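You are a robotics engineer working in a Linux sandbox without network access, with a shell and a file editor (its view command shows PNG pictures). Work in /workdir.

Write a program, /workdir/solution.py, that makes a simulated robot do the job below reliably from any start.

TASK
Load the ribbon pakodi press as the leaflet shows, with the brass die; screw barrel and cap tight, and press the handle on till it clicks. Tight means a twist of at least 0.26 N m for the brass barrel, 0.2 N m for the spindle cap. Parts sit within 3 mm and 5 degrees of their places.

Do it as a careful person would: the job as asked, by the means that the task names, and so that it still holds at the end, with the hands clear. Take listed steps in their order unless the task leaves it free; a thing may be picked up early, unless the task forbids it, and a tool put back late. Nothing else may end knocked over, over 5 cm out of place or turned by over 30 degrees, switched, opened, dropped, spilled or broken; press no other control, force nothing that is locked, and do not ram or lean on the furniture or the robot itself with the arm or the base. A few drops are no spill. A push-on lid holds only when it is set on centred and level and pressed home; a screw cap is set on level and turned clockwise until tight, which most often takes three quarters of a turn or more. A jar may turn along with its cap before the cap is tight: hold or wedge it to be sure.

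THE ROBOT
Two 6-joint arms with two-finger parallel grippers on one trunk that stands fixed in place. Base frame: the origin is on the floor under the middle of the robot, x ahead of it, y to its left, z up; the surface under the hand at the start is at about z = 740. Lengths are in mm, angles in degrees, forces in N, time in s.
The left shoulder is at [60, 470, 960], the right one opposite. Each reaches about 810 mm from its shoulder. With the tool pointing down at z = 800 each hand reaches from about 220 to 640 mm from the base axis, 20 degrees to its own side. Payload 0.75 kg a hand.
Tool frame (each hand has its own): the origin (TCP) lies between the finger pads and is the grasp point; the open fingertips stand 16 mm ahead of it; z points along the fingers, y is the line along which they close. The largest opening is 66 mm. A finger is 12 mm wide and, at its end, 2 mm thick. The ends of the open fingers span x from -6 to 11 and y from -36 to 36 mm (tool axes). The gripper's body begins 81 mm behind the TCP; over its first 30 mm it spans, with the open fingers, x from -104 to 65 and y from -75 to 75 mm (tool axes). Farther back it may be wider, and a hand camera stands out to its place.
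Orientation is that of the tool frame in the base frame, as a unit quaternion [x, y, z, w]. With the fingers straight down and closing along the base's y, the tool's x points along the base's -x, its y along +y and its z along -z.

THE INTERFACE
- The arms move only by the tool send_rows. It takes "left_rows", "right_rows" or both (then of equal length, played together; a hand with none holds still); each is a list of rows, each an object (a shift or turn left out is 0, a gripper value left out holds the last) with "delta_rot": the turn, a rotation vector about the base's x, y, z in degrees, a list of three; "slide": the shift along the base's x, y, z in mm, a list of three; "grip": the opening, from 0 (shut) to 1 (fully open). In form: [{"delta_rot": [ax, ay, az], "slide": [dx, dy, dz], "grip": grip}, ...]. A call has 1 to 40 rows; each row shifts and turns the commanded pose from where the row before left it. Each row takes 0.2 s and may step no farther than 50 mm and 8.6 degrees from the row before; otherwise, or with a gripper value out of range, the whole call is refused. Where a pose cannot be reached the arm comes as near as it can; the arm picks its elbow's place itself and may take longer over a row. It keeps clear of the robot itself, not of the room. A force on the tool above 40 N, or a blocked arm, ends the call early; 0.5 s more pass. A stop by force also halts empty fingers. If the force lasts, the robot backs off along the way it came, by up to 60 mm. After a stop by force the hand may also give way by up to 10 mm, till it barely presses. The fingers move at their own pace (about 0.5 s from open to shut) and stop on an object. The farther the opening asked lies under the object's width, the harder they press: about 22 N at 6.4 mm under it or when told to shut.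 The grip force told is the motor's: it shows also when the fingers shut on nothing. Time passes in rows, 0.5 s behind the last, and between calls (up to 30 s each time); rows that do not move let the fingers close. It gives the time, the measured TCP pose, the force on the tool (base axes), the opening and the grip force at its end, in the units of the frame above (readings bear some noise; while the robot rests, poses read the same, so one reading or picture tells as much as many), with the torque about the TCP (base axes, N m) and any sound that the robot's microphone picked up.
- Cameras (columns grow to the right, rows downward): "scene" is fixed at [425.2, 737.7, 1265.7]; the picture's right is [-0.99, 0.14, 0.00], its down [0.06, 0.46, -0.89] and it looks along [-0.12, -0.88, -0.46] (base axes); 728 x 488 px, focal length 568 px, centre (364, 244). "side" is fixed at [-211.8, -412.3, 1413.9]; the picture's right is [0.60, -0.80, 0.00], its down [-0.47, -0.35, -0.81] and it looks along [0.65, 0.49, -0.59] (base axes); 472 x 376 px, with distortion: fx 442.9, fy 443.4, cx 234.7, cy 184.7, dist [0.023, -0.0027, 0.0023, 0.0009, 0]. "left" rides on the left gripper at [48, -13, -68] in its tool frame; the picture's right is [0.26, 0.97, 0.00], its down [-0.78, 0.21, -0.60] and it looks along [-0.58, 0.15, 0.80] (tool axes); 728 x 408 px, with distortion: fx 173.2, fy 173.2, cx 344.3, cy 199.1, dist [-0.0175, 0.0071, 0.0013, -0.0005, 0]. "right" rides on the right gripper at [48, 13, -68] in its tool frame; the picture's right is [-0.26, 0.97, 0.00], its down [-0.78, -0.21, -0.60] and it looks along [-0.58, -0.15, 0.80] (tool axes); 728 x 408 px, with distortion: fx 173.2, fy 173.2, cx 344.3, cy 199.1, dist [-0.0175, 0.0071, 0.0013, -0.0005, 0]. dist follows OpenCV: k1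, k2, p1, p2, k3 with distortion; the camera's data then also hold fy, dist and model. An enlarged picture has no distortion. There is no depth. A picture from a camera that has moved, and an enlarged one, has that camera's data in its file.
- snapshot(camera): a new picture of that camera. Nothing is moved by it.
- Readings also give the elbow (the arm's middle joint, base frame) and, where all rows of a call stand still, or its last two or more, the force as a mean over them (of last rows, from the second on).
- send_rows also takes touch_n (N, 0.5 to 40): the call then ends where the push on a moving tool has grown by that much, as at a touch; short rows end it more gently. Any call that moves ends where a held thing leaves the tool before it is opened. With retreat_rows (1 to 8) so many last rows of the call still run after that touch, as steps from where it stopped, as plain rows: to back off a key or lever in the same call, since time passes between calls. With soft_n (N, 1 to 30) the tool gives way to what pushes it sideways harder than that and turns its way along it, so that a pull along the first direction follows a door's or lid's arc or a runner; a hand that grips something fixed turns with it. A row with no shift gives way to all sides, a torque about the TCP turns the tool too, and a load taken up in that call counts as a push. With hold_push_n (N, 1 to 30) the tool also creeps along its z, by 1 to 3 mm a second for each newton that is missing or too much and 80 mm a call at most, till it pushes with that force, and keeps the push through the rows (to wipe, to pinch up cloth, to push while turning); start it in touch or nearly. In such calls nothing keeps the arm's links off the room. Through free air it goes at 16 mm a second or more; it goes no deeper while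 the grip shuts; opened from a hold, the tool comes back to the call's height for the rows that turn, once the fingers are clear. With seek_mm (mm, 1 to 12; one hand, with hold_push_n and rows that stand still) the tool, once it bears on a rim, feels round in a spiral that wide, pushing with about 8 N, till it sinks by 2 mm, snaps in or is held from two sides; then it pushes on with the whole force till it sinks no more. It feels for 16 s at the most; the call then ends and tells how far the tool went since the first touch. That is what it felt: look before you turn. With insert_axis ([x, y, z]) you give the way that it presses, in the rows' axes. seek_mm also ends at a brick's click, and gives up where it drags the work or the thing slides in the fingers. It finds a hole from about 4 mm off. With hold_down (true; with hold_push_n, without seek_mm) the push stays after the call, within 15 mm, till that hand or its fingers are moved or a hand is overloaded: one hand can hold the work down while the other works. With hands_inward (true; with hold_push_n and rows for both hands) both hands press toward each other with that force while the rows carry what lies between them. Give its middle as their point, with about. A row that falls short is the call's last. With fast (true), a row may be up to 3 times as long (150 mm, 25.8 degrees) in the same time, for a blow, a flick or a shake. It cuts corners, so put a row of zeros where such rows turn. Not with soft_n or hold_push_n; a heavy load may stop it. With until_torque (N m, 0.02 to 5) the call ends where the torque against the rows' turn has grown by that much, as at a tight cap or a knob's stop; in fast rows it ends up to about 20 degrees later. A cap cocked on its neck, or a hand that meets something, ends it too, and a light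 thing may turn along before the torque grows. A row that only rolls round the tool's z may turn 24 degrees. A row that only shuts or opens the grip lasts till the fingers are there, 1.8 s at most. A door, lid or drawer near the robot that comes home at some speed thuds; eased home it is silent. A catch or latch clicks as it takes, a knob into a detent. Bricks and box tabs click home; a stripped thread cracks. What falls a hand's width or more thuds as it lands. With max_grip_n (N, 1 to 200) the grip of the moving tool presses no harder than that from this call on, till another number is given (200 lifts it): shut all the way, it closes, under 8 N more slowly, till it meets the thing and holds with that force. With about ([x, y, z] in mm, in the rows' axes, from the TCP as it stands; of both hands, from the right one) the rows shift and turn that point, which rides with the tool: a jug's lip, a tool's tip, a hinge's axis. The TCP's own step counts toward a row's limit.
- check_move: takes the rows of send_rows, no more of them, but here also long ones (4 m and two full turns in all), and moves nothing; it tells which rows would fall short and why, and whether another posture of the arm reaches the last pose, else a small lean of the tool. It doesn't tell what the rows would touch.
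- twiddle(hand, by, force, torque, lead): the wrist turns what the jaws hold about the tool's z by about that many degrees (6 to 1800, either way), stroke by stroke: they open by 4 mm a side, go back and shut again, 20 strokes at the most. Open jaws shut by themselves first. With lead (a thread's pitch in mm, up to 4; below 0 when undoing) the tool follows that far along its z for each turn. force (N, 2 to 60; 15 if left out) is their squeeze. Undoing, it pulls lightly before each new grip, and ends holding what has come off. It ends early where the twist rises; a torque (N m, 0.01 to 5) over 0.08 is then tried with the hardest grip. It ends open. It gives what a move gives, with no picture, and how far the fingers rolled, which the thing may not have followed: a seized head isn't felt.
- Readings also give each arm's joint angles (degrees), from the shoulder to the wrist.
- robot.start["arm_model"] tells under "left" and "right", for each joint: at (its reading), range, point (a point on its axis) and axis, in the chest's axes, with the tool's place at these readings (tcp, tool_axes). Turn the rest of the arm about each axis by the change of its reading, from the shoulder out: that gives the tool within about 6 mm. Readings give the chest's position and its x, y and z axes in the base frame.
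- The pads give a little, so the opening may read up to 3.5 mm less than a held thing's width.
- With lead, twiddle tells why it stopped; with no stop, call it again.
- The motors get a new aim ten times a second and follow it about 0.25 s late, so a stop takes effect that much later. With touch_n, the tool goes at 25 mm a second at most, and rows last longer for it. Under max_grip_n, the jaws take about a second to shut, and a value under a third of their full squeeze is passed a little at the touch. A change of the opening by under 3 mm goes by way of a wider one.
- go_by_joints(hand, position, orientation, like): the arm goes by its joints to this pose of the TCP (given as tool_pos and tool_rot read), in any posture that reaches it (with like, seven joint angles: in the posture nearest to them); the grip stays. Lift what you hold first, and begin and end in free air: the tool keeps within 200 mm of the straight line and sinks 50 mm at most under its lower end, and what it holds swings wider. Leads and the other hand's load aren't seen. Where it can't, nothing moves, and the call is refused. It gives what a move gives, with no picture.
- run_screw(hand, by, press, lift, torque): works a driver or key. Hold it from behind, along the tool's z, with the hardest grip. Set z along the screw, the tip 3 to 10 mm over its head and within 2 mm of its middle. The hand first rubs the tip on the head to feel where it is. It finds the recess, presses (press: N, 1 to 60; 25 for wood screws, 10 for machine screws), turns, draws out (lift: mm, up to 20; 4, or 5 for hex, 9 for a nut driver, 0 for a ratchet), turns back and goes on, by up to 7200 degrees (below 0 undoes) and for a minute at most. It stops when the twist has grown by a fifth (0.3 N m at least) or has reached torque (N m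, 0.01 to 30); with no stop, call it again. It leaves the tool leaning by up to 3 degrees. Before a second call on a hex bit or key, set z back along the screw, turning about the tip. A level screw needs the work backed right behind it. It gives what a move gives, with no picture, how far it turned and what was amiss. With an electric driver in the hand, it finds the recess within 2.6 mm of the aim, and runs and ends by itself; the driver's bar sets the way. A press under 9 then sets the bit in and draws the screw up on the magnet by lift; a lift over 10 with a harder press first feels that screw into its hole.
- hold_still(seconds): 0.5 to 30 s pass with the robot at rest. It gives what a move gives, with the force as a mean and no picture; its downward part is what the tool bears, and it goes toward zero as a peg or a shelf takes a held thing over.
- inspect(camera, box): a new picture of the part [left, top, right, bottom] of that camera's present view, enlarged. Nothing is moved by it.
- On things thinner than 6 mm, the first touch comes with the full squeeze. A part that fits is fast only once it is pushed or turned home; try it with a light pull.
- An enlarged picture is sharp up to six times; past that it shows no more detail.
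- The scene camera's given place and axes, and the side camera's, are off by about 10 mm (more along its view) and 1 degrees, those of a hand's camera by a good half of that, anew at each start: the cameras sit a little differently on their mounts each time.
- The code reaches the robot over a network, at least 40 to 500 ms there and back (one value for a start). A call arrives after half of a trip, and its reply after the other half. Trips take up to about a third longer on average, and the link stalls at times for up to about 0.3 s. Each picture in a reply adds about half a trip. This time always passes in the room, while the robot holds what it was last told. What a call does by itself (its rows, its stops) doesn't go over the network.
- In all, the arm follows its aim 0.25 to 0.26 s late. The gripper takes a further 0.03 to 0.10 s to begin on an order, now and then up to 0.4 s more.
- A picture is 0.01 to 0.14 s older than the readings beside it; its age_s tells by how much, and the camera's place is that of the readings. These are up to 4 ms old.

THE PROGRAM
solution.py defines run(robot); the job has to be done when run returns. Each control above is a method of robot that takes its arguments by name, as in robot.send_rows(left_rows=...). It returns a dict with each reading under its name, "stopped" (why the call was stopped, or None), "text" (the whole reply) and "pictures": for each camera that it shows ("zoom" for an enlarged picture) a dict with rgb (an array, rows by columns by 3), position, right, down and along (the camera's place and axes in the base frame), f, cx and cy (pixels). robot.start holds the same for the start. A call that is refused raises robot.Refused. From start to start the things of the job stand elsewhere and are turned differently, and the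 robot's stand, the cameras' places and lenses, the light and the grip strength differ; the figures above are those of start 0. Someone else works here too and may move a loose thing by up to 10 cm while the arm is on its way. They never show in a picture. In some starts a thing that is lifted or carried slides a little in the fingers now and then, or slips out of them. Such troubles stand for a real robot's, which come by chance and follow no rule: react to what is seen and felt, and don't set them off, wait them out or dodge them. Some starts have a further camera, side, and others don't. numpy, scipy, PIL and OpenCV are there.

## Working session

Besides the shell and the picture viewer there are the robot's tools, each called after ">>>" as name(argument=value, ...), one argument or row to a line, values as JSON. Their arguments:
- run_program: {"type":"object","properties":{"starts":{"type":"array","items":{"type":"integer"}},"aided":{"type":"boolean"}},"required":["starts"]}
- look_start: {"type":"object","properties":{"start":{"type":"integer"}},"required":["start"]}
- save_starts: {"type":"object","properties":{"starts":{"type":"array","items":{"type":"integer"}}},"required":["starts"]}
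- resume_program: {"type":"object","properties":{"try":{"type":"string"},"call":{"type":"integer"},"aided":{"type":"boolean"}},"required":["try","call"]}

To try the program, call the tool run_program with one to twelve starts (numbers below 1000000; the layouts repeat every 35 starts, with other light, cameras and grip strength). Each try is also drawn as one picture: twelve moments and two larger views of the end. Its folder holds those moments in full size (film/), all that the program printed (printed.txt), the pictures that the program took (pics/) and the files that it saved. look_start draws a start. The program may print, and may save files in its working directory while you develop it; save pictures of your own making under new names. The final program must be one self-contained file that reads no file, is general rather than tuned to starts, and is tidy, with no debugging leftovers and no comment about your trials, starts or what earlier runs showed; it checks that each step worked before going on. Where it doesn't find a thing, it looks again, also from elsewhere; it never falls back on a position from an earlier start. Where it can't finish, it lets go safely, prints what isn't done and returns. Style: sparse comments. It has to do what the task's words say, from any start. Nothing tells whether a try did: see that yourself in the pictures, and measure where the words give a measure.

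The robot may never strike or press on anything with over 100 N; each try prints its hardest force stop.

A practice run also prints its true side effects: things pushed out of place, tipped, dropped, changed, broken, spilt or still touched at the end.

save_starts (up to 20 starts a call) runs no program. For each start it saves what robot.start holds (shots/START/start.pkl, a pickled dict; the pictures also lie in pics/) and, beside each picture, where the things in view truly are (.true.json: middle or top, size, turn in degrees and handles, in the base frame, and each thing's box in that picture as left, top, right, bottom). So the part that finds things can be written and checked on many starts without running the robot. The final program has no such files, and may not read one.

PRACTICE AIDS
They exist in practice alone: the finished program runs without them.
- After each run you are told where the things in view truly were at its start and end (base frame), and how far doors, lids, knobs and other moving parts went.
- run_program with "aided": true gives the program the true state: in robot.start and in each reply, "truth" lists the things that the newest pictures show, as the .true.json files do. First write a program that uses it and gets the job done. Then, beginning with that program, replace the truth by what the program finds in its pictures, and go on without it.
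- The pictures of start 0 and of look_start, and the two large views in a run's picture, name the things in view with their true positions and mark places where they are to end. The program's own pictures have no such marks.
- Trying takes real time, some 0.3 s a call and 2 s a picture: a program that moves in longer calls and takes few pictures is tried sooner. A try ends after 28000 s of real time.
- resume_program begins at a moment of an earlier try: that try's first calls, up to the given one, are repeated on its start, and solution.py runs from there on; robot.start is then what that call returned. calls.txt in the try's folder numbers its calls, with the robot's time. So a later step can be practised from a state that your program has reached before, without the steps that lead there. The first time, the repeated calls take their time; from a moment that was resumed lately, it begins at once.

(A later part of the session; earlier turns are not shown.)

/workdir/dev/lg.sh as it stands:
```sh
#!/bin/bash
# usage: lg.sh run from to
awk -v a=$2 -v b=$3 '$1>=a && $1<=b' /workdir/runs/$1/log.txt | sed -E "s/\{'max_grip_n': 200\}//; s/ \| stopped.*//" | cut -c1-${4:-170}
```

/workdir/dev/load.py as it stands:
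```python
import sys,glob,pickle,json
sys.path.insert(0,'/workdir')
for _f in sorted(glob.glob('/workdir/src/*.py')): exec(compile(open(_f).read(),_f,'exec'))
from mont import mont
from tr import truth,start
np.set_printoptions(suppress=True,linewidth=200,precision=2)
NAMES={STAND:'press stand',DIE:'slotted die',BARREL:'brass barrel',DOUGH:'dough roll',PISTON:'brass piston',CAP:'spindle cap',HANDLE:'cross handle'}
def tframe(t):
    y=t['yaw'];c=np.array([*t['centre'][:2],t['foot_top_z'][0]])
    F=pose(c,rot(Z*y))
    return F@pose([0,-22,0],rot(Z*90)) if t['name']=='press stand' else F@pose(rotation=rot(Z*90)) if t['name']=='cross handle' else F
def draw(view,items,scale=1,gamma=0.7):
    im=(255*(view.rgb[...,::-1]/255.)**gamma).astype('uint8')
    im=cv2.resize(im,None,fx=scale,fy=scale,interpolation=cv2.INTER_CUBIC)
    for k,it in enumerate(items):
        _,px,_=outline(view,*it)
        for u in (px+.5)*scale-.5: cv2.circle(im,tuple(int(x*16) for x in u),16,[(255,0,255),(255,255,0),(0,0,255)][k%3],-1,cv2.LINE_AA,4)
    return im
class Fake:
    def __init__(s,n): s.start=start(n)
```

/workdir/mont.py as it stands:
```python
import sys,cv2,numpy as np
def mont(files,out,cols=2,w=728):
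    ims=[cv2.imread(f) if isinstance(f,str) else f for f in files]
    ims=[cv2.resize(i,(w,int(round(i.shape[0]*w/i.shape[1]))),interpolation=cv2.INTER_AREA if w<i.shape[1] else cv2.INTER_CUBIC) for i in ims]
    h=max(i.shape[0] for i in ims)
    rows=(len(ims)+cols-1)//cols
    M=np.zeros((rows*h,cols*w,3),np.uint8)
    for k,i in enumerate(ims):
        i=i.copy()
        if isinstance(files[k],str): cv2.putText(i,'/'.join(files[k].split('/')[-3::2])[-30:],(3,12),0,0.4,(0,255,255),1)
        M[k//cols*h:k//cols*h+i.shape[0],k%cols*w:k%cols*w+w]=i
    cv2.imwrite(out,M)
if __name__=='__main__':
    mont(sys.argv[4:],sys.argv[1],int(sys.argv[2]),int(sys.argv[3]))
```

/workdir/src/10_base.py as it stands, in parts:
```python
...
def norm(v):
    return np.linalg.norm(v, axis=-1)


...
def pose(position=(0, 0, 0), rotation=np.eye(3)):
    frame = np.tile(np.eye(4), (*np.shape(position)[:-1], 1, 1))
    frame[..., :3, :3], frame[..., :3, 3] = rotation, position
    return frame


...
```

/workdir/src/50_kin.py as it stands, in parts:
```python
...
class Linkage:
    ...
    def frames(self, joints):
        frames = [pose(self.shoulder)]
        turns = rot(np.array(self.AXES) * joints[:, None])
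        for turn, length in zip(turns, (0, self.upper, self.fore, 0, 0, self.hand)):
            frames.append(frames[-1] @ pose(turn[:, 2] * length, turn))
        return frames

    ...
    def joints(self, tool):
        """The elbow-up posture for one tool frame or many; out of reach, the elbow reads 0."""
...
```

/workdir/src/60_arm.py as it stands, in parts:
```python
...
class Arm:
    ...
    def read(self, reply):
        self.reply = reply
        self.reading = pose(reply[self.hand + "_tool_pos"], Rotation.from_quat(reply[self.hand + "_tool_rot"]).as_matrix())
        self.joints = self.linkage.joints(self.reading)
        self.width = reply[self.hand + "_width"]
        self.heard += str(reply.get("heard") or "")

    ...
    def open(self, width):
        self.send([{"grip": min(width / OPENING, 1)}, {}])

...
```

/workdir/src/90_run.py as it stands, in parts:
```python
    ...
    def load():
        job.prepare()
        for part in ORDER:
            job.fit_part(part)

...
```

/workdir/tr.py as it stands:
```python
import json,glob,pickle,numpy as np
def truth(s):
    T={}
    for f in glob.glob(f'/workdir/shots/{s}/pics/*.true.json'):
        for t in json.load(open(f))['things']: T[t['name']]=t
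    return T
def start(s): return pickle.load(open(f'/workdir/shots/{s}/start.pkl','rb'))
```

```bash
cd /workdir && grep -n "TROUBLE" runs/022_start174/log.txt | cut -c1-100 | head -3; dev/lg.sh 022_start174 165 204 190 | grep -v "^[0-9]* TEXT" | head -60
```

```text
151:191 ## TROUBLE in insert the press is not where it was
155:193 ## TROUBLE in set_down the left arm was stopped: stopped in row 6 (left hand): the force on 
159:195 ## TROUBLE in set_down the left arm was stopped: stopped in row 6 (left hand): the force on 
165 l t157 n2 p 593.2 -55.7 857.3 az -45.0 err 1.4 2.3 -0.5 / -0.1 0.2 0.2 F 9 -8 -1 M 0.11 0.07 0.00 w 58.0 0.2 
166 l t158 n3 p 594.2 -55.5 891.3 az -45.1 err 1.0 0.2 4.1 / -0.1 -0.4 -0.1 F 2 -2 -4 M -0.13 -0.10 -0.02 w 58.0 0.1 
167 l t164 n24 p 390.0 431.0 1076.5 az 0.1 err -0.1 1.0 -3.5 / 0.3 -0.3 0.1 F 6 -1 3 M -0.06 -0.17 -0.03 w 58.0 0.0 
168 l t164 n2 p 389.7 430.5 1070.8 az 0.0 err -0.4 0.5 0.8 / 0.3 -0.3 0.0 F 5 -1 3 M 0.02 0.16 0.02 w 58.0 0.0 
169 r t168 n15 p 592.6 -61.8 896.1 az 30.1 err -4.6 1.2 -3.6 / -0.1 0.1 0.1 F -9 -8 -1 M -0.04 0.13 -0.03 w 65.9 0.1 
170 r t169 n2 p 600.4 -65.8 900.2 az 29.9 err 3.2 -2.8 0.5 / -0.2 -0.1 -0.1 F -11 -8 -0 M 0.05 -0.18 0.04 w 65.9 0.0 
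171 r t170 n2 p 597.1 -62.2 899.7 az 30.1 err -0.1 0.7 -0.0 / 0.0 0.0 0.1 F 6 4 -2 M 0.12 -0.07 -0.01 w 65.9 0.1 
172 fit brass die 0.59 at 598.8 -63.4 824.8 d 1.6 -0.4 -0.9 tilt 0.5 1.5 yaw 0.3
172 ## fit_part [brass die] -> None 
172 ## direct_way [barrel] -> <left lean 60 side 0 cam -0.9 az -75 w 56 cost 0.58> 
173 r t175 n20 p 392.4 -431.5 1082.4 az -0.0 err 2.3 -1.5 2.4 / -0.0 -0.3 -0.0 F 6 0 3 M -0.03 -0.18 0.00 w 65.9 0.1 
174 r t176 n2 p 389.7 -429.5 1070.0 az 0.0 err -0.4 0.5 0.0 / -0.1 -0.0 0.0 F 7 1 3 M -0.08 0.17 0.02 w 65.9 0.1 
175 l t177 n2 p 388.8 430.0 1070.2 az 0.0 err -0.9 -0.5 -0.6 / 0.3 -0.3 0.0 F 2 0 1 M 0.02 0.01 -0.05 w 65.9 0.0 
176 l t182 n22 p 542.3 129.6 878.6 az -75.3 err -0.5 -1.3 -0.3 / 0.2 -0.0 -0.3 F 1 -1 2 M -0.04 0.03 -0.12 w 65.9 0.2 
177 l t183 n2 p 542.9 131.6 863.9 az -75.1 err 0.1 0.7 0.0 / 0.2 0.5 -0.1 F -0 0 2 M 0.03 -0.03 -0.06 w 65.9 0.0 
178 fit barrel 0.51 at 544.9 118.1 737.7 d 0.5 -6.6 1.8 tilt -0.7 -0.1 yaw -0.3
179 l t184 n2 p 542.2 124.7 840.1 az -75.1 err -0.9 -0.6 0.4 / 0.1 0.2 -0.1 F -5 1 2 M -0.03 0.04 -0.09 w 65.9 0.0 
180 fit barrel 0.50 at 545.0 117.7 738.0 d 0.2 -1.3 0.3 tilt -1.0 -0.3 yaw -0.3
181 l t186 n5 p 544.3 124.9 816.1 az -75.2 err 1.3 -0.3 0.1 / -0.2 -0.2 -0.1 F -6 2 3 M 0.05 -0.05 0.15 w 65.9 0.1 
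182 l t187 n2 p 542.5 125.5 816.0 az -75.4 err -0.4 0.2 -0.0 / -0.2 -0.1 -0.3 F 6 -2 -4 M 0.02 0.02 -0.04 w 65.9 0.2 
183 fit barrel 0.60 at 544.5 118.3 737.4 d -0.1 -0.7 -0.6 tilt -0.4 0.1 yaw -0.5
184 l t188 n2 p 542.1 125.9 816.0 az -75.1 err -0.4 0.4 0.0 / -0.2 -0.1 0.0 F 7 -3 0 M -0.04 0.04 0.08 w 54.6 32.6 
185 l t190 n7 p 540.3 127.0 858.7 az -75.1 err -2.2 1.5 -7.3 / 0.3 0.6 0.0 F 6 -2 -8 M -0.07 0.03 -0.01 w 54.6 32.2 
186 fit barrel 0.59 at 541.8 120.1 780.0 d 0.4 -0.4 -0.0 tilt -0.1 0.6 yaw -0.1
186 ## pick [<left lean 60 side 0 cam -0.9 az -75 w 56 cost 0.58>] -> None 
187 l t195 n21 p 592.3 -60.2 951.5 az -44.9 err -0.3 -1.7 -3.2 / 0.9 0.5 0.1 F -4 4 -1 M 0.09 0.14 0.01 w 54.6 33.9 
188 l t196 n2 p 595.2 -55.5 935.8 az -44.5 err 2.5 3.0 -3.9 / 0.6 0.5 0.5 F 4 -5 -1 M 0.14 0.09 0.01 w 54.6 33.1 
189 l t197 n2 p 590.8 -60.1 937.7 az -45.1 err -1.8 -1.7 -2.0 / 0.6 0.4 -0.1 F 7 -6 -7 M -0.03 -0.04 -0.02 w 54.6 32.9 
190 fit barrel 0.60 at 595.8 -64.4 858.9 d -0.0 0.1 -0.1 tilt 0.3 0.2 yaw 29.9
191 fit Lathed 0.12 at 603.5 -57.2 752.6 d 6.3 5.8 14.9 tilt -0.1 0.0 yaw 49.3
191 ## TROUBLE in insert the press is not where it was
192 l t199 n1 p 590.7 -60.8 942.2 az -45.1 err -0.1 -0.6 4.5 / 0.0 0.1 0.0 F -4 3 -6 M -0.09 -0.11 0.02 w 54.6 33.2 
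193 l t200 n25 p 626.9 11.4 904.9 az -43.8 err 76.9 -528.6 46.0 / 8.6 6.5 1.3 F -8 5 -2 M 0.06 0.08 0.04 w 54.5 33.1 
193 ## TROUBLE in set_down the left arm was stopped: stopped in row 6 (left hand): the force on the tool passed its limit at 40 N (the readings are from after the stop); the commanded pose i
194 l t201 n1 p 628.0 1.5 937.7 az -44.2 err 1.1 -9.9 32.8 / -0.8 -1.6 -0.5 F -7 6 -4 M -0.14 -0.09 -0.01 w 54.5 32.9 
195 l t203 n23 p 655.0 66.9 923.9 az -45.2 err 105.0 -473.1 65.0 / 13.7 10.9 0.1 F -7 2 -4 M 0.06 0.16 -0.03 w 54.5 33.0 
195 ## TROUBLE in set_down the left arm was stopped: stopped in row 6 (left hand): the force on the tool passed its limit at 40 N (the readings are from after the stop); the commanded pose i
196 l t204 n1 p 654.2 57.2 964.5 az -45.7 err -0.8 -9.8 40.6 / -1.3 -2.1 -0.5 F -10 6 -5 M -0.07 -0.05 0.06 w 54.5 33.3 
197 l t205 n22 p 649.9 50.0 1013.5 az -45.7 err 99.9 -490.0 154.6 / 10.6 5.9 -0.4 F -4 2 -3 M -0.11 -0.08 -0.02 w 54.5 33.6 
197 ## TROUBLE in set_down the left arm was stopped: out of reach
198 l t206 n1 p 650.6 50.2 1000.2 az -45.8 err 0.7 0.2 -13.3 / 0.7 0.8 -0.0 F 4 -2 -5 M 0.06 0.16 -0.03 w 54.5 32.4 
199 l t207 n22 p 654.7 78.5 962.9 az -48.2 err 104.7 -461.5 104.0 / 15.1 11.9 -2.9 F -3 -0 -2 M 0.02 -0.14 0.08 w 54.5 33.5 
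199 ## TROUBLE in set_down the left arm was stopped: stopped in row 5 (left hand): the arm was blocked; the commanded pose is now the measured one
200 l t208 n1 p 652.1 79.7 973.9 az -48.3 err -2.6 1.1 11.0 / -0.2 0.0 -0.2 F -4 2 -2 M -0.14 -0.11 -0.01 w 54.5 32.6 
201 l t209 n20 p 652.6 112.6 892.4 az -48.9 err 102.6 -427.4 33.5 / 18.5 20.1 -4.3 F -2 2 -2 M 0.04 0.13 -0.05 w 54.5 32.6 
201 ## TROUBLE in set_down the left arm was stopped: stopped in row 4 (left hand): the force on the tool passed its limit at 40 N (the readings are from after the stop); the commanded pose i
201 ## TROUBLE in fit_part the barrel could not be fitted
202 l t210 n1 p 646.8 93.3 929.2 az -50.2 err -5.8 -19.4 36.8 / -0.6 -2.4 -1.3 F -4 3 -2 M -0.10 -0.05 0.01 w 54.5 32.1 
203 l t212 n21 p 633.7 107.3 880.7 az -50.8 err 83.7 -432.7 21.8 / 21.3 24.4 -6.8 F -7 3 -3 M -0.04 -0.13 0.05 w 54.5 32.2 
203 ## TROUBLE in set_down the left arm was stopped: stopped in row 5 (left hand): the force on the tool passed its limit at 40 N (the readings are from after the stop); the commanded pose i
204 l t213 n21 p 617.6 112.3 883.5 az -50.0 err 227.5 -317.7 -196.5 / -15.2 -19.1 -48.1 F 3 -2 -2 M 0.07 0.03 -0.02 w 54.5 32.3 
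204 cpu 17
```

View /workdir/runs/022_start174/film.png

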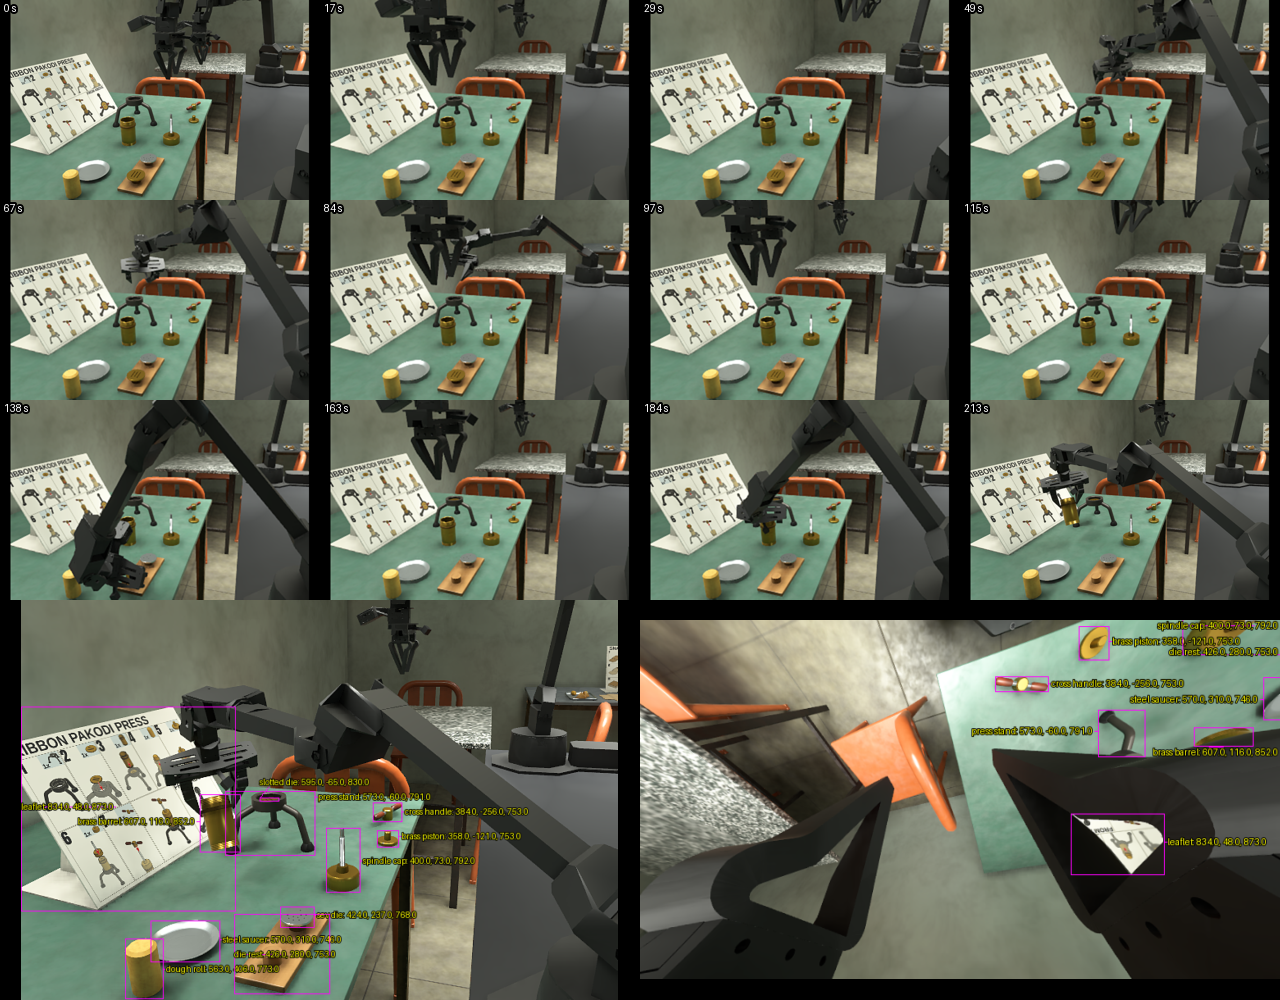

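```bash
cd /workdir && cat > dev/rows.py <<'E'
exec(open('/workdir/dev/load.py').read())
L=pickle.load(open(f'/workdir/runs/{sys.argv[1]}/log.pkl','rb'));n=int(sys.argv[2])
C={c[0]:c for c in L['calls']};_,name,k,rep=C[n];h='left' if 'left_rows' in k else 'right'
m=n-1
while h+'_tool_pos' not in C[m][3]: m-=1
a=Arm(Fake(0),h);a.read(C[m][3]);F=a.reading;print(F[:3,3],a.joints)
for r in k[h+'_rows'][:int(sys.argv[3])]:
    F=pose(F[:3,3]+r.get('slide',0),rot(r.get('delta_rot',[0,0,0]))@F[:3,:3]);print(F[:3,3].round(),a.linkage.joints(F).round())
print(rep['text'][:int(sys.argv[4]) if len(sys.argv)>4 else 0]);a.read(rep);print(a.reading[:3,3],a.joints)
E
python3 dev/rows.py 022_start174 193 10 2000
```

```text
[593.5 -55.6 941.7] [-44.33  66.78  29.71  -2.16  25.23  -0.04]
[592. -57. 972.] [-44.  65.  28.  -2.  28.  -0.]
[603. -35. 969.] [-42.  64.  30.  -4.  29.   3.]
[615. -13. 966.] [-40.  63.  31.  -6.  31.   6.]
[632.  29. 965.] [-36.  61.  33.  -9.  34.  11.]
[646.  70. 964.] [-32.  59.  36. -12.  37.  17.]
[655. 111. 964.] [-28.  56.  39. -15.  40.  23.]
[661. 152. 963.] [-24.  54.  42. -19.  42.  28.]
[664. 191. 962.] [-20.  52.  46. -22.  44.  34.]
[663. 229. 961.] [-16.  50.  49. -26.  46.  39.]
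[660. 265. 960.] [-12.  48.  52. -29.  48.  45.]
clock: 200.2
left_tool_pos: [627.9, 15.8, 905.2]
left_tool_rot: [0.33, 0.849, -0.156, 0.381]
left_wrist_force: [-7.5, 4.9, -2.1]
left_moment: [0.06, 0.08, 0.04]
left_width: 54.5
left_gripper_force: 33.1
left_joint angles: [37.4, 55.6, 0.0, 42.7, 8.2, 33.6, -9.9]
left_elbow: [283.0, 298.9, 1080.1]
right_tool_pos: [382.0, -428.8, 1072.3]
right_tool_rot: [0.005, 1.0, 0.012, -0.013]
right_wrist_force: [0.9, -0.2, 0.0]
right_moment: [-0.05, 0.03, -0.04]
right_width: 65.9
right_gripper_force: 0.0
right_joint angles: [6.3, -5.7, 0.0, 94.3, 1.6, 92.8, 6.8]
right_elbow: [88.9, -467.2, 1263.8]
left joints allow a turn about the tool's z of: [160.0, -180.0]
chest position: [0.1, -0.0, 960.0]
chest axes: [[1.0, 0.0001, 0.0], [-0.0001, 1.0, 0.0001], [0.0, -0.0001, 1.0]]
stops so far: 1, the hardest at 40 N
stopped in row 6 (left hand): the force on the tool passed its limit at 40 N (the readings are from after the stop); the commanded pose is now the measured one
[627.9  15.8 905.2] [-37.4   66.84  31.43  -8.32  33.53   9.97]
```

```bash
cd /workdir && grep "TROUBLE" runs/022_start154/log.txt | cut -c1-70; dev/lg.sh 022_start154 520 579 170 | grep -v "^[0-9]* TEXT" | tail -52
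```

```text
539 ## TROUBLE in pick the spindle cap is not seen in the hand
548 ## TROUBLE in set_down the spindle cap is not seen in the hand
551 ## TROUBLE in set_down the right arm was stopped: stopped in row 2
559 ## TROUBLE in set_down the spindle cap is not seen in the hand
567 ## TROUBLE in set_down the spindle cap is not seen in the hand
575 ## TROUBLE in set_down the spindle cap is not seen in the hand
575 ## TROUBLE in fit_part the spindle cap could not be fitted
577 ## TROUBLE in set_down the right arm was stopped: stopped in row 2
536 r t850 n2 p 648.0 -213.2 762.6 az -5.3 err 1.5 0.9 0.6 / 0.2 -0.3 -0.1 F -7 -5 4 M 0.14 0.10 0.11 w 58.5 32.4 
537 r t852 n7 p 645.2 -214.9 806.6 az -5.3 err -1.2 -0.8 -5.4 / -0.3 0.6 -0.1 F 8 6 -8 M -0.01 -0.02 0.06 w 8.9 33.1 
538 fit spindle cap 0.20 at 646.9 -213.8 783.5 d -0.8 1.5 -0.1 tilt 2.2 4.6 yaw -0.5
539 fit spindle cap 0.25 at 649.7 -216.6 775.9 d 2.0 -1.2 -7.7 tilt 0.9 6.3 yaw -1.1
539 ## TROUBLE in pick the spindle cap is not seen in the hand
540 r t855 n1 p 644.6 -215.1 807.6 az -5.2 err -0.6 -0.3 0.9 / -0.1 0.5 0.0 F -4 -3 -1 M 0.06 -0.08 0.13 w 8.5 32.7 
542 r t865 n41 p 477.7 -268.2 808.0 az 85.4 err 2.7 1.8 4.8 / -0.1 -0.2 0.4 F -1 0 0 M 0.03 0.08 0.16 w 8.5 33.4 
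543 r t867 n2 p 479.8 -267.4 802.4 az 84.8 err 4.8 2.6 14.2 / 1.6 -1.1 -0.2 F -5 -4 23 M -0.04 0.13 0.09 w 8.9 33.0 
544 r t868 n2 p 479.9 -267.2 794.2 az 84.1 err 4.9 2.8 6.0 / 1.7 -1.4 -0.9 F 1 0 25 M 0.05 0.19 0.17 w 8.9 33.5 
545 r t870 n2 p 479.9 -267.3 794.0 az 84.1 err 4.9 2.7 5.8 / 1.6 -1.4 -0.9 F 5 2 29 M 0.18 0.19 0.12 w 8.9 33.2 
546 r t871 n2 p 479.9 -267.3 794.0 az 84.1 err 4.9 2.7 5.8 / 1.6 -1.4 -0.9 F 6 4 33 M 0.11 0.03 0.01 w 8.9 32.5 
547 fit spindle cap 0.21 at 480.0 -265.5 768.4 d -0.8 -1.5 -2.7 tilt 3.2 -0.5 yaw 88.5
548 fit spindle cap 0.22 at 482.2 -261.1 764.6 d 1.4 2.9 -6.5 tilt 3.0 -1.4 yaw 88.3
548 ## TROUBLE in set_down the spindle cap is not seen in the hand
549 r t874 n1 p 479.7 -267.4 794.0 az 83.9 err -0.3 -0.1 -0.0 / 0.2 -0.7 -0.1 F 9 3 27 M 0.07 0.31 0.29 w 8.9 33.0 
550 r t879 n22 p 459.0 -276.5 794.2 az 86.3 err -16.0 -6.5 -9.0 / -0.5 0.8 1.3 F -16 -6 33 M -0.16 0.08 -0.03 w 8.9 32.8 
551 r t880 n2 p 458.8 -276.4 794.4 az 86.4 err -16.2 -6.4 6.2 / -0.4 0.8 1.4 F -2 1 2 M -0.01 -0.19 -0.11 w 8.5 32.8 
551 ## TROUBLE in set_down the right arm was stopped: stopped in row 2 (right hand): the force on the tool passed its limit at 40 N (the readings are from after the stop)
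552 r t882 n1 p 461.3 -276.2 794.0 az 86.3 err 2.5 0.2 -0.4 / 1.2 -1.8 -0.1 F -4 -2 17 M -0.14 0.28 0.14 w 8.9 33.2 
553 r t887 n22 p 475.3 -273.0 794.2 az 84.2 err 0.3 -3.0 -9.0 / 0.6 -0.9 -0.8 F -6 -3 12 M -0.10 0.25 0.11 w 8.5 33.0 
554 r t889 n2 p 478.7 -271.9 793.9 az 84.2 err 3.7 -1.9 5.8 / 0.9 -1.0 -0.8 F -12 -6 21 M -0.13 0.25 -0.01 w 8.9 33.6 
555 r t890 n2 p 478.9 -271.9 793.8 az 84.1 err 3.9 -1.9 5.6 / 1.0 -1.1 -0.9 F -4 -6 27 M 0.02 0.43 0.18 w 8.9 32.9 
556 r t892 n2 p 478.9 -272.0 793.7 az 83.9 err 3.9 -2.0 5.5 / 1.2 -1.2 -1.0 F -7 -6 32 M 0.04 0.32 0.11 w 8.9 33.2 
557 r t893 n2 p 479.0 -272.0 793.6 az 83.8 err 4.0 -2.0 5.4 / 1.1 -1.3 -1.1 F -6 -8 38 M 0.06 0.39 0.21 w 8.9 32.6 
558 fit spindle cap 0.20 at 478.2 -271.7 768.7 d -1.7 -2.9 -2.0 tilt 2.5 0.0 yaw 88.5
559 fit spindle cap 0.22 at 480.0 -269.8 766.3 d 0.2 -0.9 -4.4 tilt 0.9 -0.6 yaw 88.0
559 ## TROUBLE in set_down the spindle cap is not seen in the hand
560 r t896 n1 p 478.9 -271.9 793.6 az 83.5 err -0.1 0.1 -0.0 / 0.3 -0.5 -0.4 F -5 -10 34 M -0.05 0.56 0.26 w 8.9 32.7 
561 r t901 n22 p 461.1 -259.9 794.0 az 86.6 err -13.9 10.1 -9.1 / -0.6 0.1 1.6 F -14 -6 28 M -0.08 0.14 0.06 w 8.9 32.6 
562 r t903 n2 p 473.4 -258.0 793.8 az 87.3 err -1.6 12.0 5.6 / 0.6 0.0 2.3 F -15 -1 31 M -0.05 0.05 -0.17 w 8.9 33.0 
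563 r t904 n2 p 474.7 -258.2 793.8 az 87.5 err -0.3 11.8 5.6 / 0.7 -0.4 2.5 F -13 1 35 M -0.05 0.24 0.05 w 8.9 32.8 
564 r t906 n2 p 474.6 -258.3 793.8 az 87.5 err -0.4 11.7 5.6 / 1.2 -1.0 2.5 F -7 8 38 M 0.00 0.27 0.12 w 8.9 32.5 
565 r t908 n2 p 474.3 -258.6 794.0 az 87.4 err -0.7 11.4 5.8 / 1.5 -0.8 2.4 F 4 4 4 M 0.12 0.15 0.10 w 8.9 33.3 
566 fit spindle cap 0.19 at 473.7 -257.7 767.4 d -1.1 -2.4 -3.7 tilt 0.6 0.5 yaw 91.9
567 fit spindle cap 0.19 at 474.3 -256.0 765.6 d -0.5 -0.7 -5.5 tilt -0.4 0.4 yaw 91.8
567 ## TROUBLE in set_down the spindle cap is not seen in the hand
568 r t910 n1 p 478.1 -268.8 795.1 az 87.4 err 3.9 -10.2 1.2 / 0.0 -0.8 0.1 F -6 -0 -0 M -0.07 -0.05 -0.12 w 8.9 33.0 
569 r t916 n22 p 478.8 -280.6 800.5 az 85.6 err 3.8 -10.6 -2.7 / -0.1 -1.1 0.6 F -1 -0 1 M -0.04 0.05 0.11 w 8.9 33.0 
570 r t917 n2 p 479.3 -274.1 794.4 az 84.3 err 4.3 -4.1 6.3 / 0.6 -0.9 -0.7 F -1 -4 10 M 0.04 0.11 0.13 w 8.9 33.4 
571 r t919 n2 p 480.1 -273.7 794.1 az 83.5 err 5.1 -3.7 6.0 / 0.9 -0.7 -1.5 F -2 -7 17 M -0.08 0.25 0.17 w 8.9 33.4 
572 r t920 n2 p 480.4 -273.3 794.0 az 83.3 err 5.4 -3.3 5.9 / 1.1 -1.0 -1.7 F -3 -7 25 M -0.13 0.29 0.13 w 8.9 32.8 
573 r t922 n2 p 480.6 -273.1 793.9 az 83.4 err 5.6 -3.1 5.8 / 1.1 -1.3 -1.6 F -2 -11 30 M 0.11 0.31 0.15 w 8.9 32.9 
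574 fit spindle cap 0.19 at 480.5 -272.9 767.4 d -1.0 -2.9 -3.6 tilt -0.3 -0.0 yaw 87.9
575 fit spindle cap 0.24 at 478.1 -273.3 769.2 d -3.4 -3.3 -1.8 tilt 2.6 1.0 yaw 88.8
575 ## TROUBLE in set_down the spindle cap is not seen in the hand
575 ## TROUBLE in fit_part the spindle cap could not be fitted
576 r t925 n1 p 480.4 -273.0 793.9 az 82.6 err -0.2 0.0 -0.0 / 0.3 -0.7 -0.8 F 1 -7 21 M -0.01 0.42 0.35 w 8.9 32.4 
577 r t930 n22 p 453.3 -254.3 794.3 az 88.1 err -21.7 15.7 -8.9 / -1.2 0.6 3.1 F 0 2 2 M -0.05 -0.23 -0.08 w 8.9 33.1 
577 ## TROUBLE in set_down the right arm was stopped: stopped in row 22 (right hand): the force on the tool passed its limit at 40 N (the readings are from after the stop
578 r t936 n27 p 364.5 -455.6 1017.6 az 0.9 err -25.5 -25.6 -62.4 / -0.6 0.1 0.9 F 5 0 -0 M 0.08 -0.20 0.00 w 8.9 33.3 
579 r t938 n4 p 388.9 -430.0 1069.2 az 0.0 err -1.1 0.0 -0.8 / -0.5 0.2 0.0 F -4 -1 -5 M 0.05 -0.17 0.00 w 8.9 33.4 
579 cpu 27
```

```bash
cd /workdir; grep "TROUBLE" runs/022_start183/log.txt | cut -c1-90; n=$(grep "TROUBLE.*handle is not seen" runs/022_start183/log.txt | head -1 | cut -d' ' -f1); dev/lg.sh 022_start183 $((n-14)) $((n+130)) 230 | grep -E -v "^[0-9]+ l t|seen (stand|Lathed)" | awk -v n=$n '$1<n+6 || /##|TEXT|seen|fit/' | head -60
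```

```text
483 ## TROUBLE in pick the right arm was stopped: stopped in row 7 (right hand): the held 
567 ## TROUBLE in pick the piston is not where it was
948 ## TROUBLE in insert the handle is not seen in the hand
950 ## TROUBLE in set_down the right arm was stopped: stopped in row 29 (right hand): the 
1014 ## TROUBLE in set_down the right arm was stopped: out of reach
1092 ## TROUBLE in set_down the right arm was stopped: out of reach
1166 ## TROUBLE in set_down the right arm was stopped: out of reach
1242 ## TROUBLE in set_down the right arm was stopped: out of reach
1242 ## TROUBLE in fit_part the handle could not be fitted
934 fit handle 0.58 at 391.7 -235.2 784.2 d 0.2 0.3 -0.0 tilt 0.4 0.1 yaw 153.0
934 ## pick [<right lean 45 side 0 cam -0.7 az -105 w 24 cost 0.59>] -> None 
935 r t1175 n34 p 566.0 -24.9 1079.1 az 39.9 err 2.5 1.1 4.5 / 0.1 0.6 -0.1 F 13 11 4 M -0.12 0.02 -0.01 w 22.7 32.6 
936 r t1176 n2 p 563.2 -26.8 1059.3 az 40.0 err -0.3 -0.8 -0.3 / 0.1 0.6 0.0 F 11 11 2 M -0.06 0.08 0.01 w 22.7 33.7 
937 fit handle 0.54 at 566.2 -23.8 1036.1 d -0.1 -0.1 -0.1 tilt -0.1 1.3 yaw -61.7
938 fit Lathed 0.61 at 566.9 -23.8 740.6 d -0.1 -0.7 0.5 tilt -0.0 0.1 yaw 20.8
939 fit handle 0.54 at 566.2 -23.8 1036.1 d -0.0 -0.0 0.0 tilt -0.1 1.3 yaw -61.7
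940 fit Lathed 0.59 at 567.0 -23.8 740.4 d -0.2 -0.0 -0.2 tilt -0.0 0.1 yaw 20.8
941 r t1179 n3 p 563.5 -27.6 1041.7 az 40.1 err -0.4 -0.8 -0.8 / -0.3 0.1 0.1 F 12 9 2 M -0.03 0.12 0.00 w 22.7 33.1 
942 r t1180 n2 p 564.1 -26.4 1042.0 az 40.1 err 0.3 0.4 -0.5 / -0.3 0.1 0.1 F -9 -8 -4 M 0.10 -0.01 0.01 w 22.7 32.5 
943 fit handle 0.53 at 567.5 -23.5 1018.9 d -0.0 -0.0 0.0 tilt -0.3 0.1 yaw -61.6
944 fit Lathed 0.63 at 567.5 -23.7 740.5 d 0.2 0.0 0.2 tilt -0.0 -0.0 yaw 20.8
945 r t1183 n6 p 566.0 -24.6 1036.0 az 40.1 err 2.0 1.9 6.3 / 0.7 -0.7 0.0 F -1 -0 7 M 0.07 -0.05 0.05 w 22.7 32.7 
946 r t1185 n5 p 564.5 -25.5 1025.9 az 40.1 err 0.5 1.0 7.2 / 0.5 -0.6 0.0 F 5 3 8 M -0.14 0.05 0.02 w 22.7 33.3 
947 fit handle 0.18 at 567.4 -23.1 1003.9 d -0.7 -0.8 1.1 tilt -2.1 1.2 yaw -61.6
948 fit handle 0.22 at 567.7 -22.9 1003.9 d -0.4 -0.6 1.0 tilt -2.5 1.0 yaw -61.5
948 ## TROUBLE in insert the handle is not seen in the hand
949 r t1186 n1 p 564.3 -25.8 1025.7 az 40.2 err -0.2 -0.3 -0.2 / 0.0 0.3 0.0 F 3 1 -0 M -0.05 -0.03 0.00 w 22.7 33.5 
950 TEXT stopped in row 29 (right hand): the held thing left the tool; the commanded pose is now the measured one | heard: thud / stopped in row 29 (right hand): the held thing left the tool; the commanded pose is now the measured
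950 r t1193 n31 p 407.3 -121.0 878.5 az -254.3 err -2.7 -1.0 75.2 / -0.3 1.2 0.7 F -0 0 -4 M 0.00 -0.08 -0.07 w 0.0 25.3 
950 ## TROUBLE in set_down the right arm was stopped: stopped in row 29 (right hand): the held thing left the tool; the commanded pose is now the measured one
951 r t1194 n1 p 408.2 -118.5 882.0 az -254.1 err 0.9 2.5 3.5 / 0.4 -1.5 0.2 F 8 4 -2 M -0.02 0.10 0.14 w 0.0 24.9 
952 r t1195 n2 p 407.7 -118.7 882.4 az -254.2 err 0.4 2.3 3.9 / 0.4 -1.6 0.1 F 7 3 -3 M -0.01 0.10 0.15 w 33.1 0.2 
953 r t1197 n5 p 406.9 -115.5 940.2 az -254.1 err -0.5 3.3 7.8 / 1.0 -1.7 0.1 F -0 0 -4 M 0.07 -0.09 -0.13 w 33.1 0.1 
983 ## survey [[stand] 2.00] -> [stand] {'stand': '564 -21 738', 'andle': '393 -235 740'}
991 seen handle 0.58 438.4 -220.0 750.7 tilt 89.7 yaw 19.5
991 seen handle 0.42 441.6 -224.7 746.8 tilt 174.4 yaw 19.4
1000 ## survey [[handle]] -> [handle] {'stand': '564 -21 738', 'andle': '421 -226 751 t90'}
1000 ## recover [] -> None 
1000 ## direct_way [handle] -> <left lean 0 side 0 cam -0.0 az -70 w 24 cost inf> 
1000 ## way_round [handle] -> [<right lean 26 side 15 cam -0.4 az 111 w 13 cost 1.28> (447.8 -318.9 744.5 t22 y60)] 
1004 fit handle 0.60 at 426.5 -228.7 751.9 d 5.2 -2.6 1.3 tilt -30.4 84.5 yaw 108.0
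1006 fit handle 0.63 at 426.1 -228.9 751.9 d -0.3 -0.2 0.0 tilt -30.2 84.7 yaw 109.0
1010 fit handle 0.65 at 426.1 -228.8 751.8 d -0.1 0.2 -0.1 tilt -30.1 84.4 yaw 105.1
1013 fit handle 0.65 at 423.4 -228.9 798.1 d -0.2 -0.2 -0.1 tilt -30.2 85.2 yaw 113.9
1013 ## pick [<right lean 26 side 15 cam -0.4 az 111 w 13 cost 1.28>] -> None 
1014 TEXT None | right hand out of reach, approached as far as the arm can: row 30 (row 30: joint 6 at its end (1 is at the shoulder); short by 10.0 mm and 1.0 degrees)
1014 ## TROUBLE in set_down the right arm was stopped: out of reach
1015 TEXT None | right hand out of reach, approached as far as the arm can: row 1 (row 1: joint 6 at its end (1 is at the shoulder); short by 8.0 mm and 1.0 degrees)
1018 fit handle 0.65 at 423.4 -341.6 776.0 d -0.0 0.1 -0.0 tilt 16.1 87.8 yaw 71.4
1023 ## set_down [(450.0 -315.0 753.0 t154 y81)] -> None 
1023 ## put_away [] -> None 
1052 ## survey [[stand] 2.00] -> [stand] {'stand': '564 -21 738', 'andle': '427 -339 750 t89'}
1063 seen handle 0.52 442.5 -348.4 751.7 tilt 89.7 yaw -11.6
1063 seen handle 0.52 442.5 -348.4 751.7 tilt 89.7 yaw -11.6
1063 seen handle 0.30 445.7 -349.4 748.3 tilt 178.4 yaw 166.5
1073 ## survey [[handle]] -> [handle] {'stand': '564 -21 738', 'andle': '425 -345 752 t90'}
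1073 ## recover [] -> None 
1073 ## direct_way [handle] -> <left lean 0 side 0 cam -0.0 az -100 w 24 cost inf> 
1073 ## way_round [handle] -> [<right lean 24 side 15 cam -0.3 az 79 w 13 cost 1.24> (447.8 -328.9 744.5 t22 y60)] 
1077 fit handle 0.61 at 426.2 -340.4 751.0 d 1.5 4.4 -0.6 tilt 16.9 88.2 yaw 77.4
```

```bash
cd /workdir && cat > dev/shoulder.py <<'E'
exec(open('/workdir/dev/load.py').read())
A={h:Arm(Fake(0),h) for h in HANDS};out=[]
for d in sorted(glob.glob('/workdir/runs/0[12]*')):
    try: L=pickle.load(open(d+'/log.pkl','rb'))
    except Exception: continue
    prev=None;bestrow={}
    for n,name,k,rep in L['calls']:
        if name!='send_rows': continue
        h='left' if 'left_rows' in k else 'right';a=A[h]
        if prev is not None:
            a.read(prev);j0=a.joints;F=a.reading
            mn=j0[1]
            for r in k[h+'_rows']: F=pose(F[:3,3]+r.get('slide',0),rot(r.get('delta_rot',[0,0,0]))@F[:3,:3])
            jc=a.linkage.joints(F);a.read(rep);j1=a.joints
            w=rep[h+'_width'];held=rep[h+'_gripper_force']>2
            load='none' if not held else 'barrel' if 53<w<56.5 else 'cap' if w>56.5 else 'light'
            fr=a.linkage.frames(j0);xs=[norm((fr[i][:3,3]-a.linkage.shoulder)[:2]) for i in (2,3,6)]
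            if jc[1]-j0[1]<-2.5:
                row=(xs[1],load,d[-12:],n,round(xs[0]),round(xs[2]),round(j0[1],1),round(jc[1]-j0[1],1),round(j1[1]-j0[1],1))
                if row>bestrow.get(load,(0,)) or '174' in d and n>190: bestrow[load]=row
                if '174' in d and n>190: print(row)
        prev=rep
    out+=bestrow.values()
for load in ('none','light','cap','barrel'):
    for r in sorted([r for r in out if r[1]==load],reverse=True)[:6]: print('%.0f'%r[0],*r[1:])
E
python3 dev/shoulder.py | sed 's/np.float64//g'
```

```text
((579.1565971697241), 'barrel', '022_start174', 193, 281, 749, (66.8), (-21.3), (0.1))
((581.2166103533845), 'barrel', '022_start174', 195, 282, 734, (67.0), (-25.4), (1.9))
((583.6448821526635), 'barrel', '022_start174', 197, 286, 721, (69.4), (-28.8), (2.5))
((575.828534656862), 'barrel', '022_start174', 198, 291, 721, (71.9), (-3.2), (-0.1))
((579.0264340829996), 'barrel', '022_start174', 199, 291, 722, (71.8), (-30.5), (0.9))
((581.9743211935286), 'barrel', '022_start174', 201, 291, 706, (71.9), (-30.6), (1.1))
((590.1199176892388), 'barrel', '022_start174', 203, 296, 694, (75.1), (-33.8), (0.7))
((595.5457321694157), 'barrel', '022_start174', 204, 297, 676, (75.8), (-70.4), (-0.1))
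597 none 016_start133 684 298 632 76.6 -73.2 -71.0
594 none 015_start109 197 294 483 73.9 -17.3 -0.4
590 none 022_start174 75 291 693 71.8 -5.7 -5.1
589 none 022_start177 70 289 588 70.7 -2.8 -1.5
588 none 022_start171 80 289 692 70.9 -4.4 -4.6
588 none 022_start154 69 288 695 70.5 -18.9 -16.8
588 light 022_start174 150 293 750 73.1 -2.6 0.0
586 light 022_start170 205 287 729 69.8 -2.6 -0.3
582 light 016_start140 298 283 678 67.5 -6.1 -5.4
573 light 022_start168 703 289 618 71.0 -5.2 -5.0
571 light /010_start17 143 273 606 63.1 -19.1 -19.0
570 light 022_start154 143 276 695 64.5 -2.5 -0.4
574 cap 022_start168 570 274 545 63.7 -24.8 -23.9
573 cap 020_start149 693 276 712 64.3 -4.8 -2.7
571 cap 020_start148 594 271 673 62.3 -9.8 -7.9
566 cap 016_start133 563 266 542 60.6 -19.9 -20.2
565 cap 022_start183 738 266 674 60.3 -7.7 -6.0
564 cap 022_start177 735 265 602 60.1 -18.6 -17.5
596 barrel 022_start174 204 297 676 75.8 -70.4 -0.1
583 barrel 022_start170 438 284 722 68.3 -3.4 -3.6
582 barrel 022_start167 299 282 549 67.4 -8.0 -7.0
581 barrel 020_start151 281 281 661 66.9 -8.0 -6.6
581 barrel 016_start141 323 281 569 66.9 -8.1 -7.5
581 barrel 016_start140 350 281 678 66.7 -6.5 -5.7
```

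```bash
cd /workdir && python3 mont.py /tmp/a.jpg 3 600 runs/022_start183/ov/{943,947,948}.jpg runs/022_start154/ov/{538,547}.jpg runs/022_start174/ov/191.jpg; grep TROUBLE runs/022_start17{0,1}/log.txt | cut -c1-120; ls runs/022_start183/pics | tail -3
```

```text
runs/022_start170/log.txt:116 ## TROUBLE in pick the brass die is not where it was
runs/022_start171/log.txt:419 ## TROUBLE in insert the dough roll is not seen in the hand
runs/022_start171/log.txt:804 ## TROUBLE in pick the right arm was stopped: stopped in row 7 (right hand): the held thin
995_zoom.png
999_zoom.json
999_zoom.png
```

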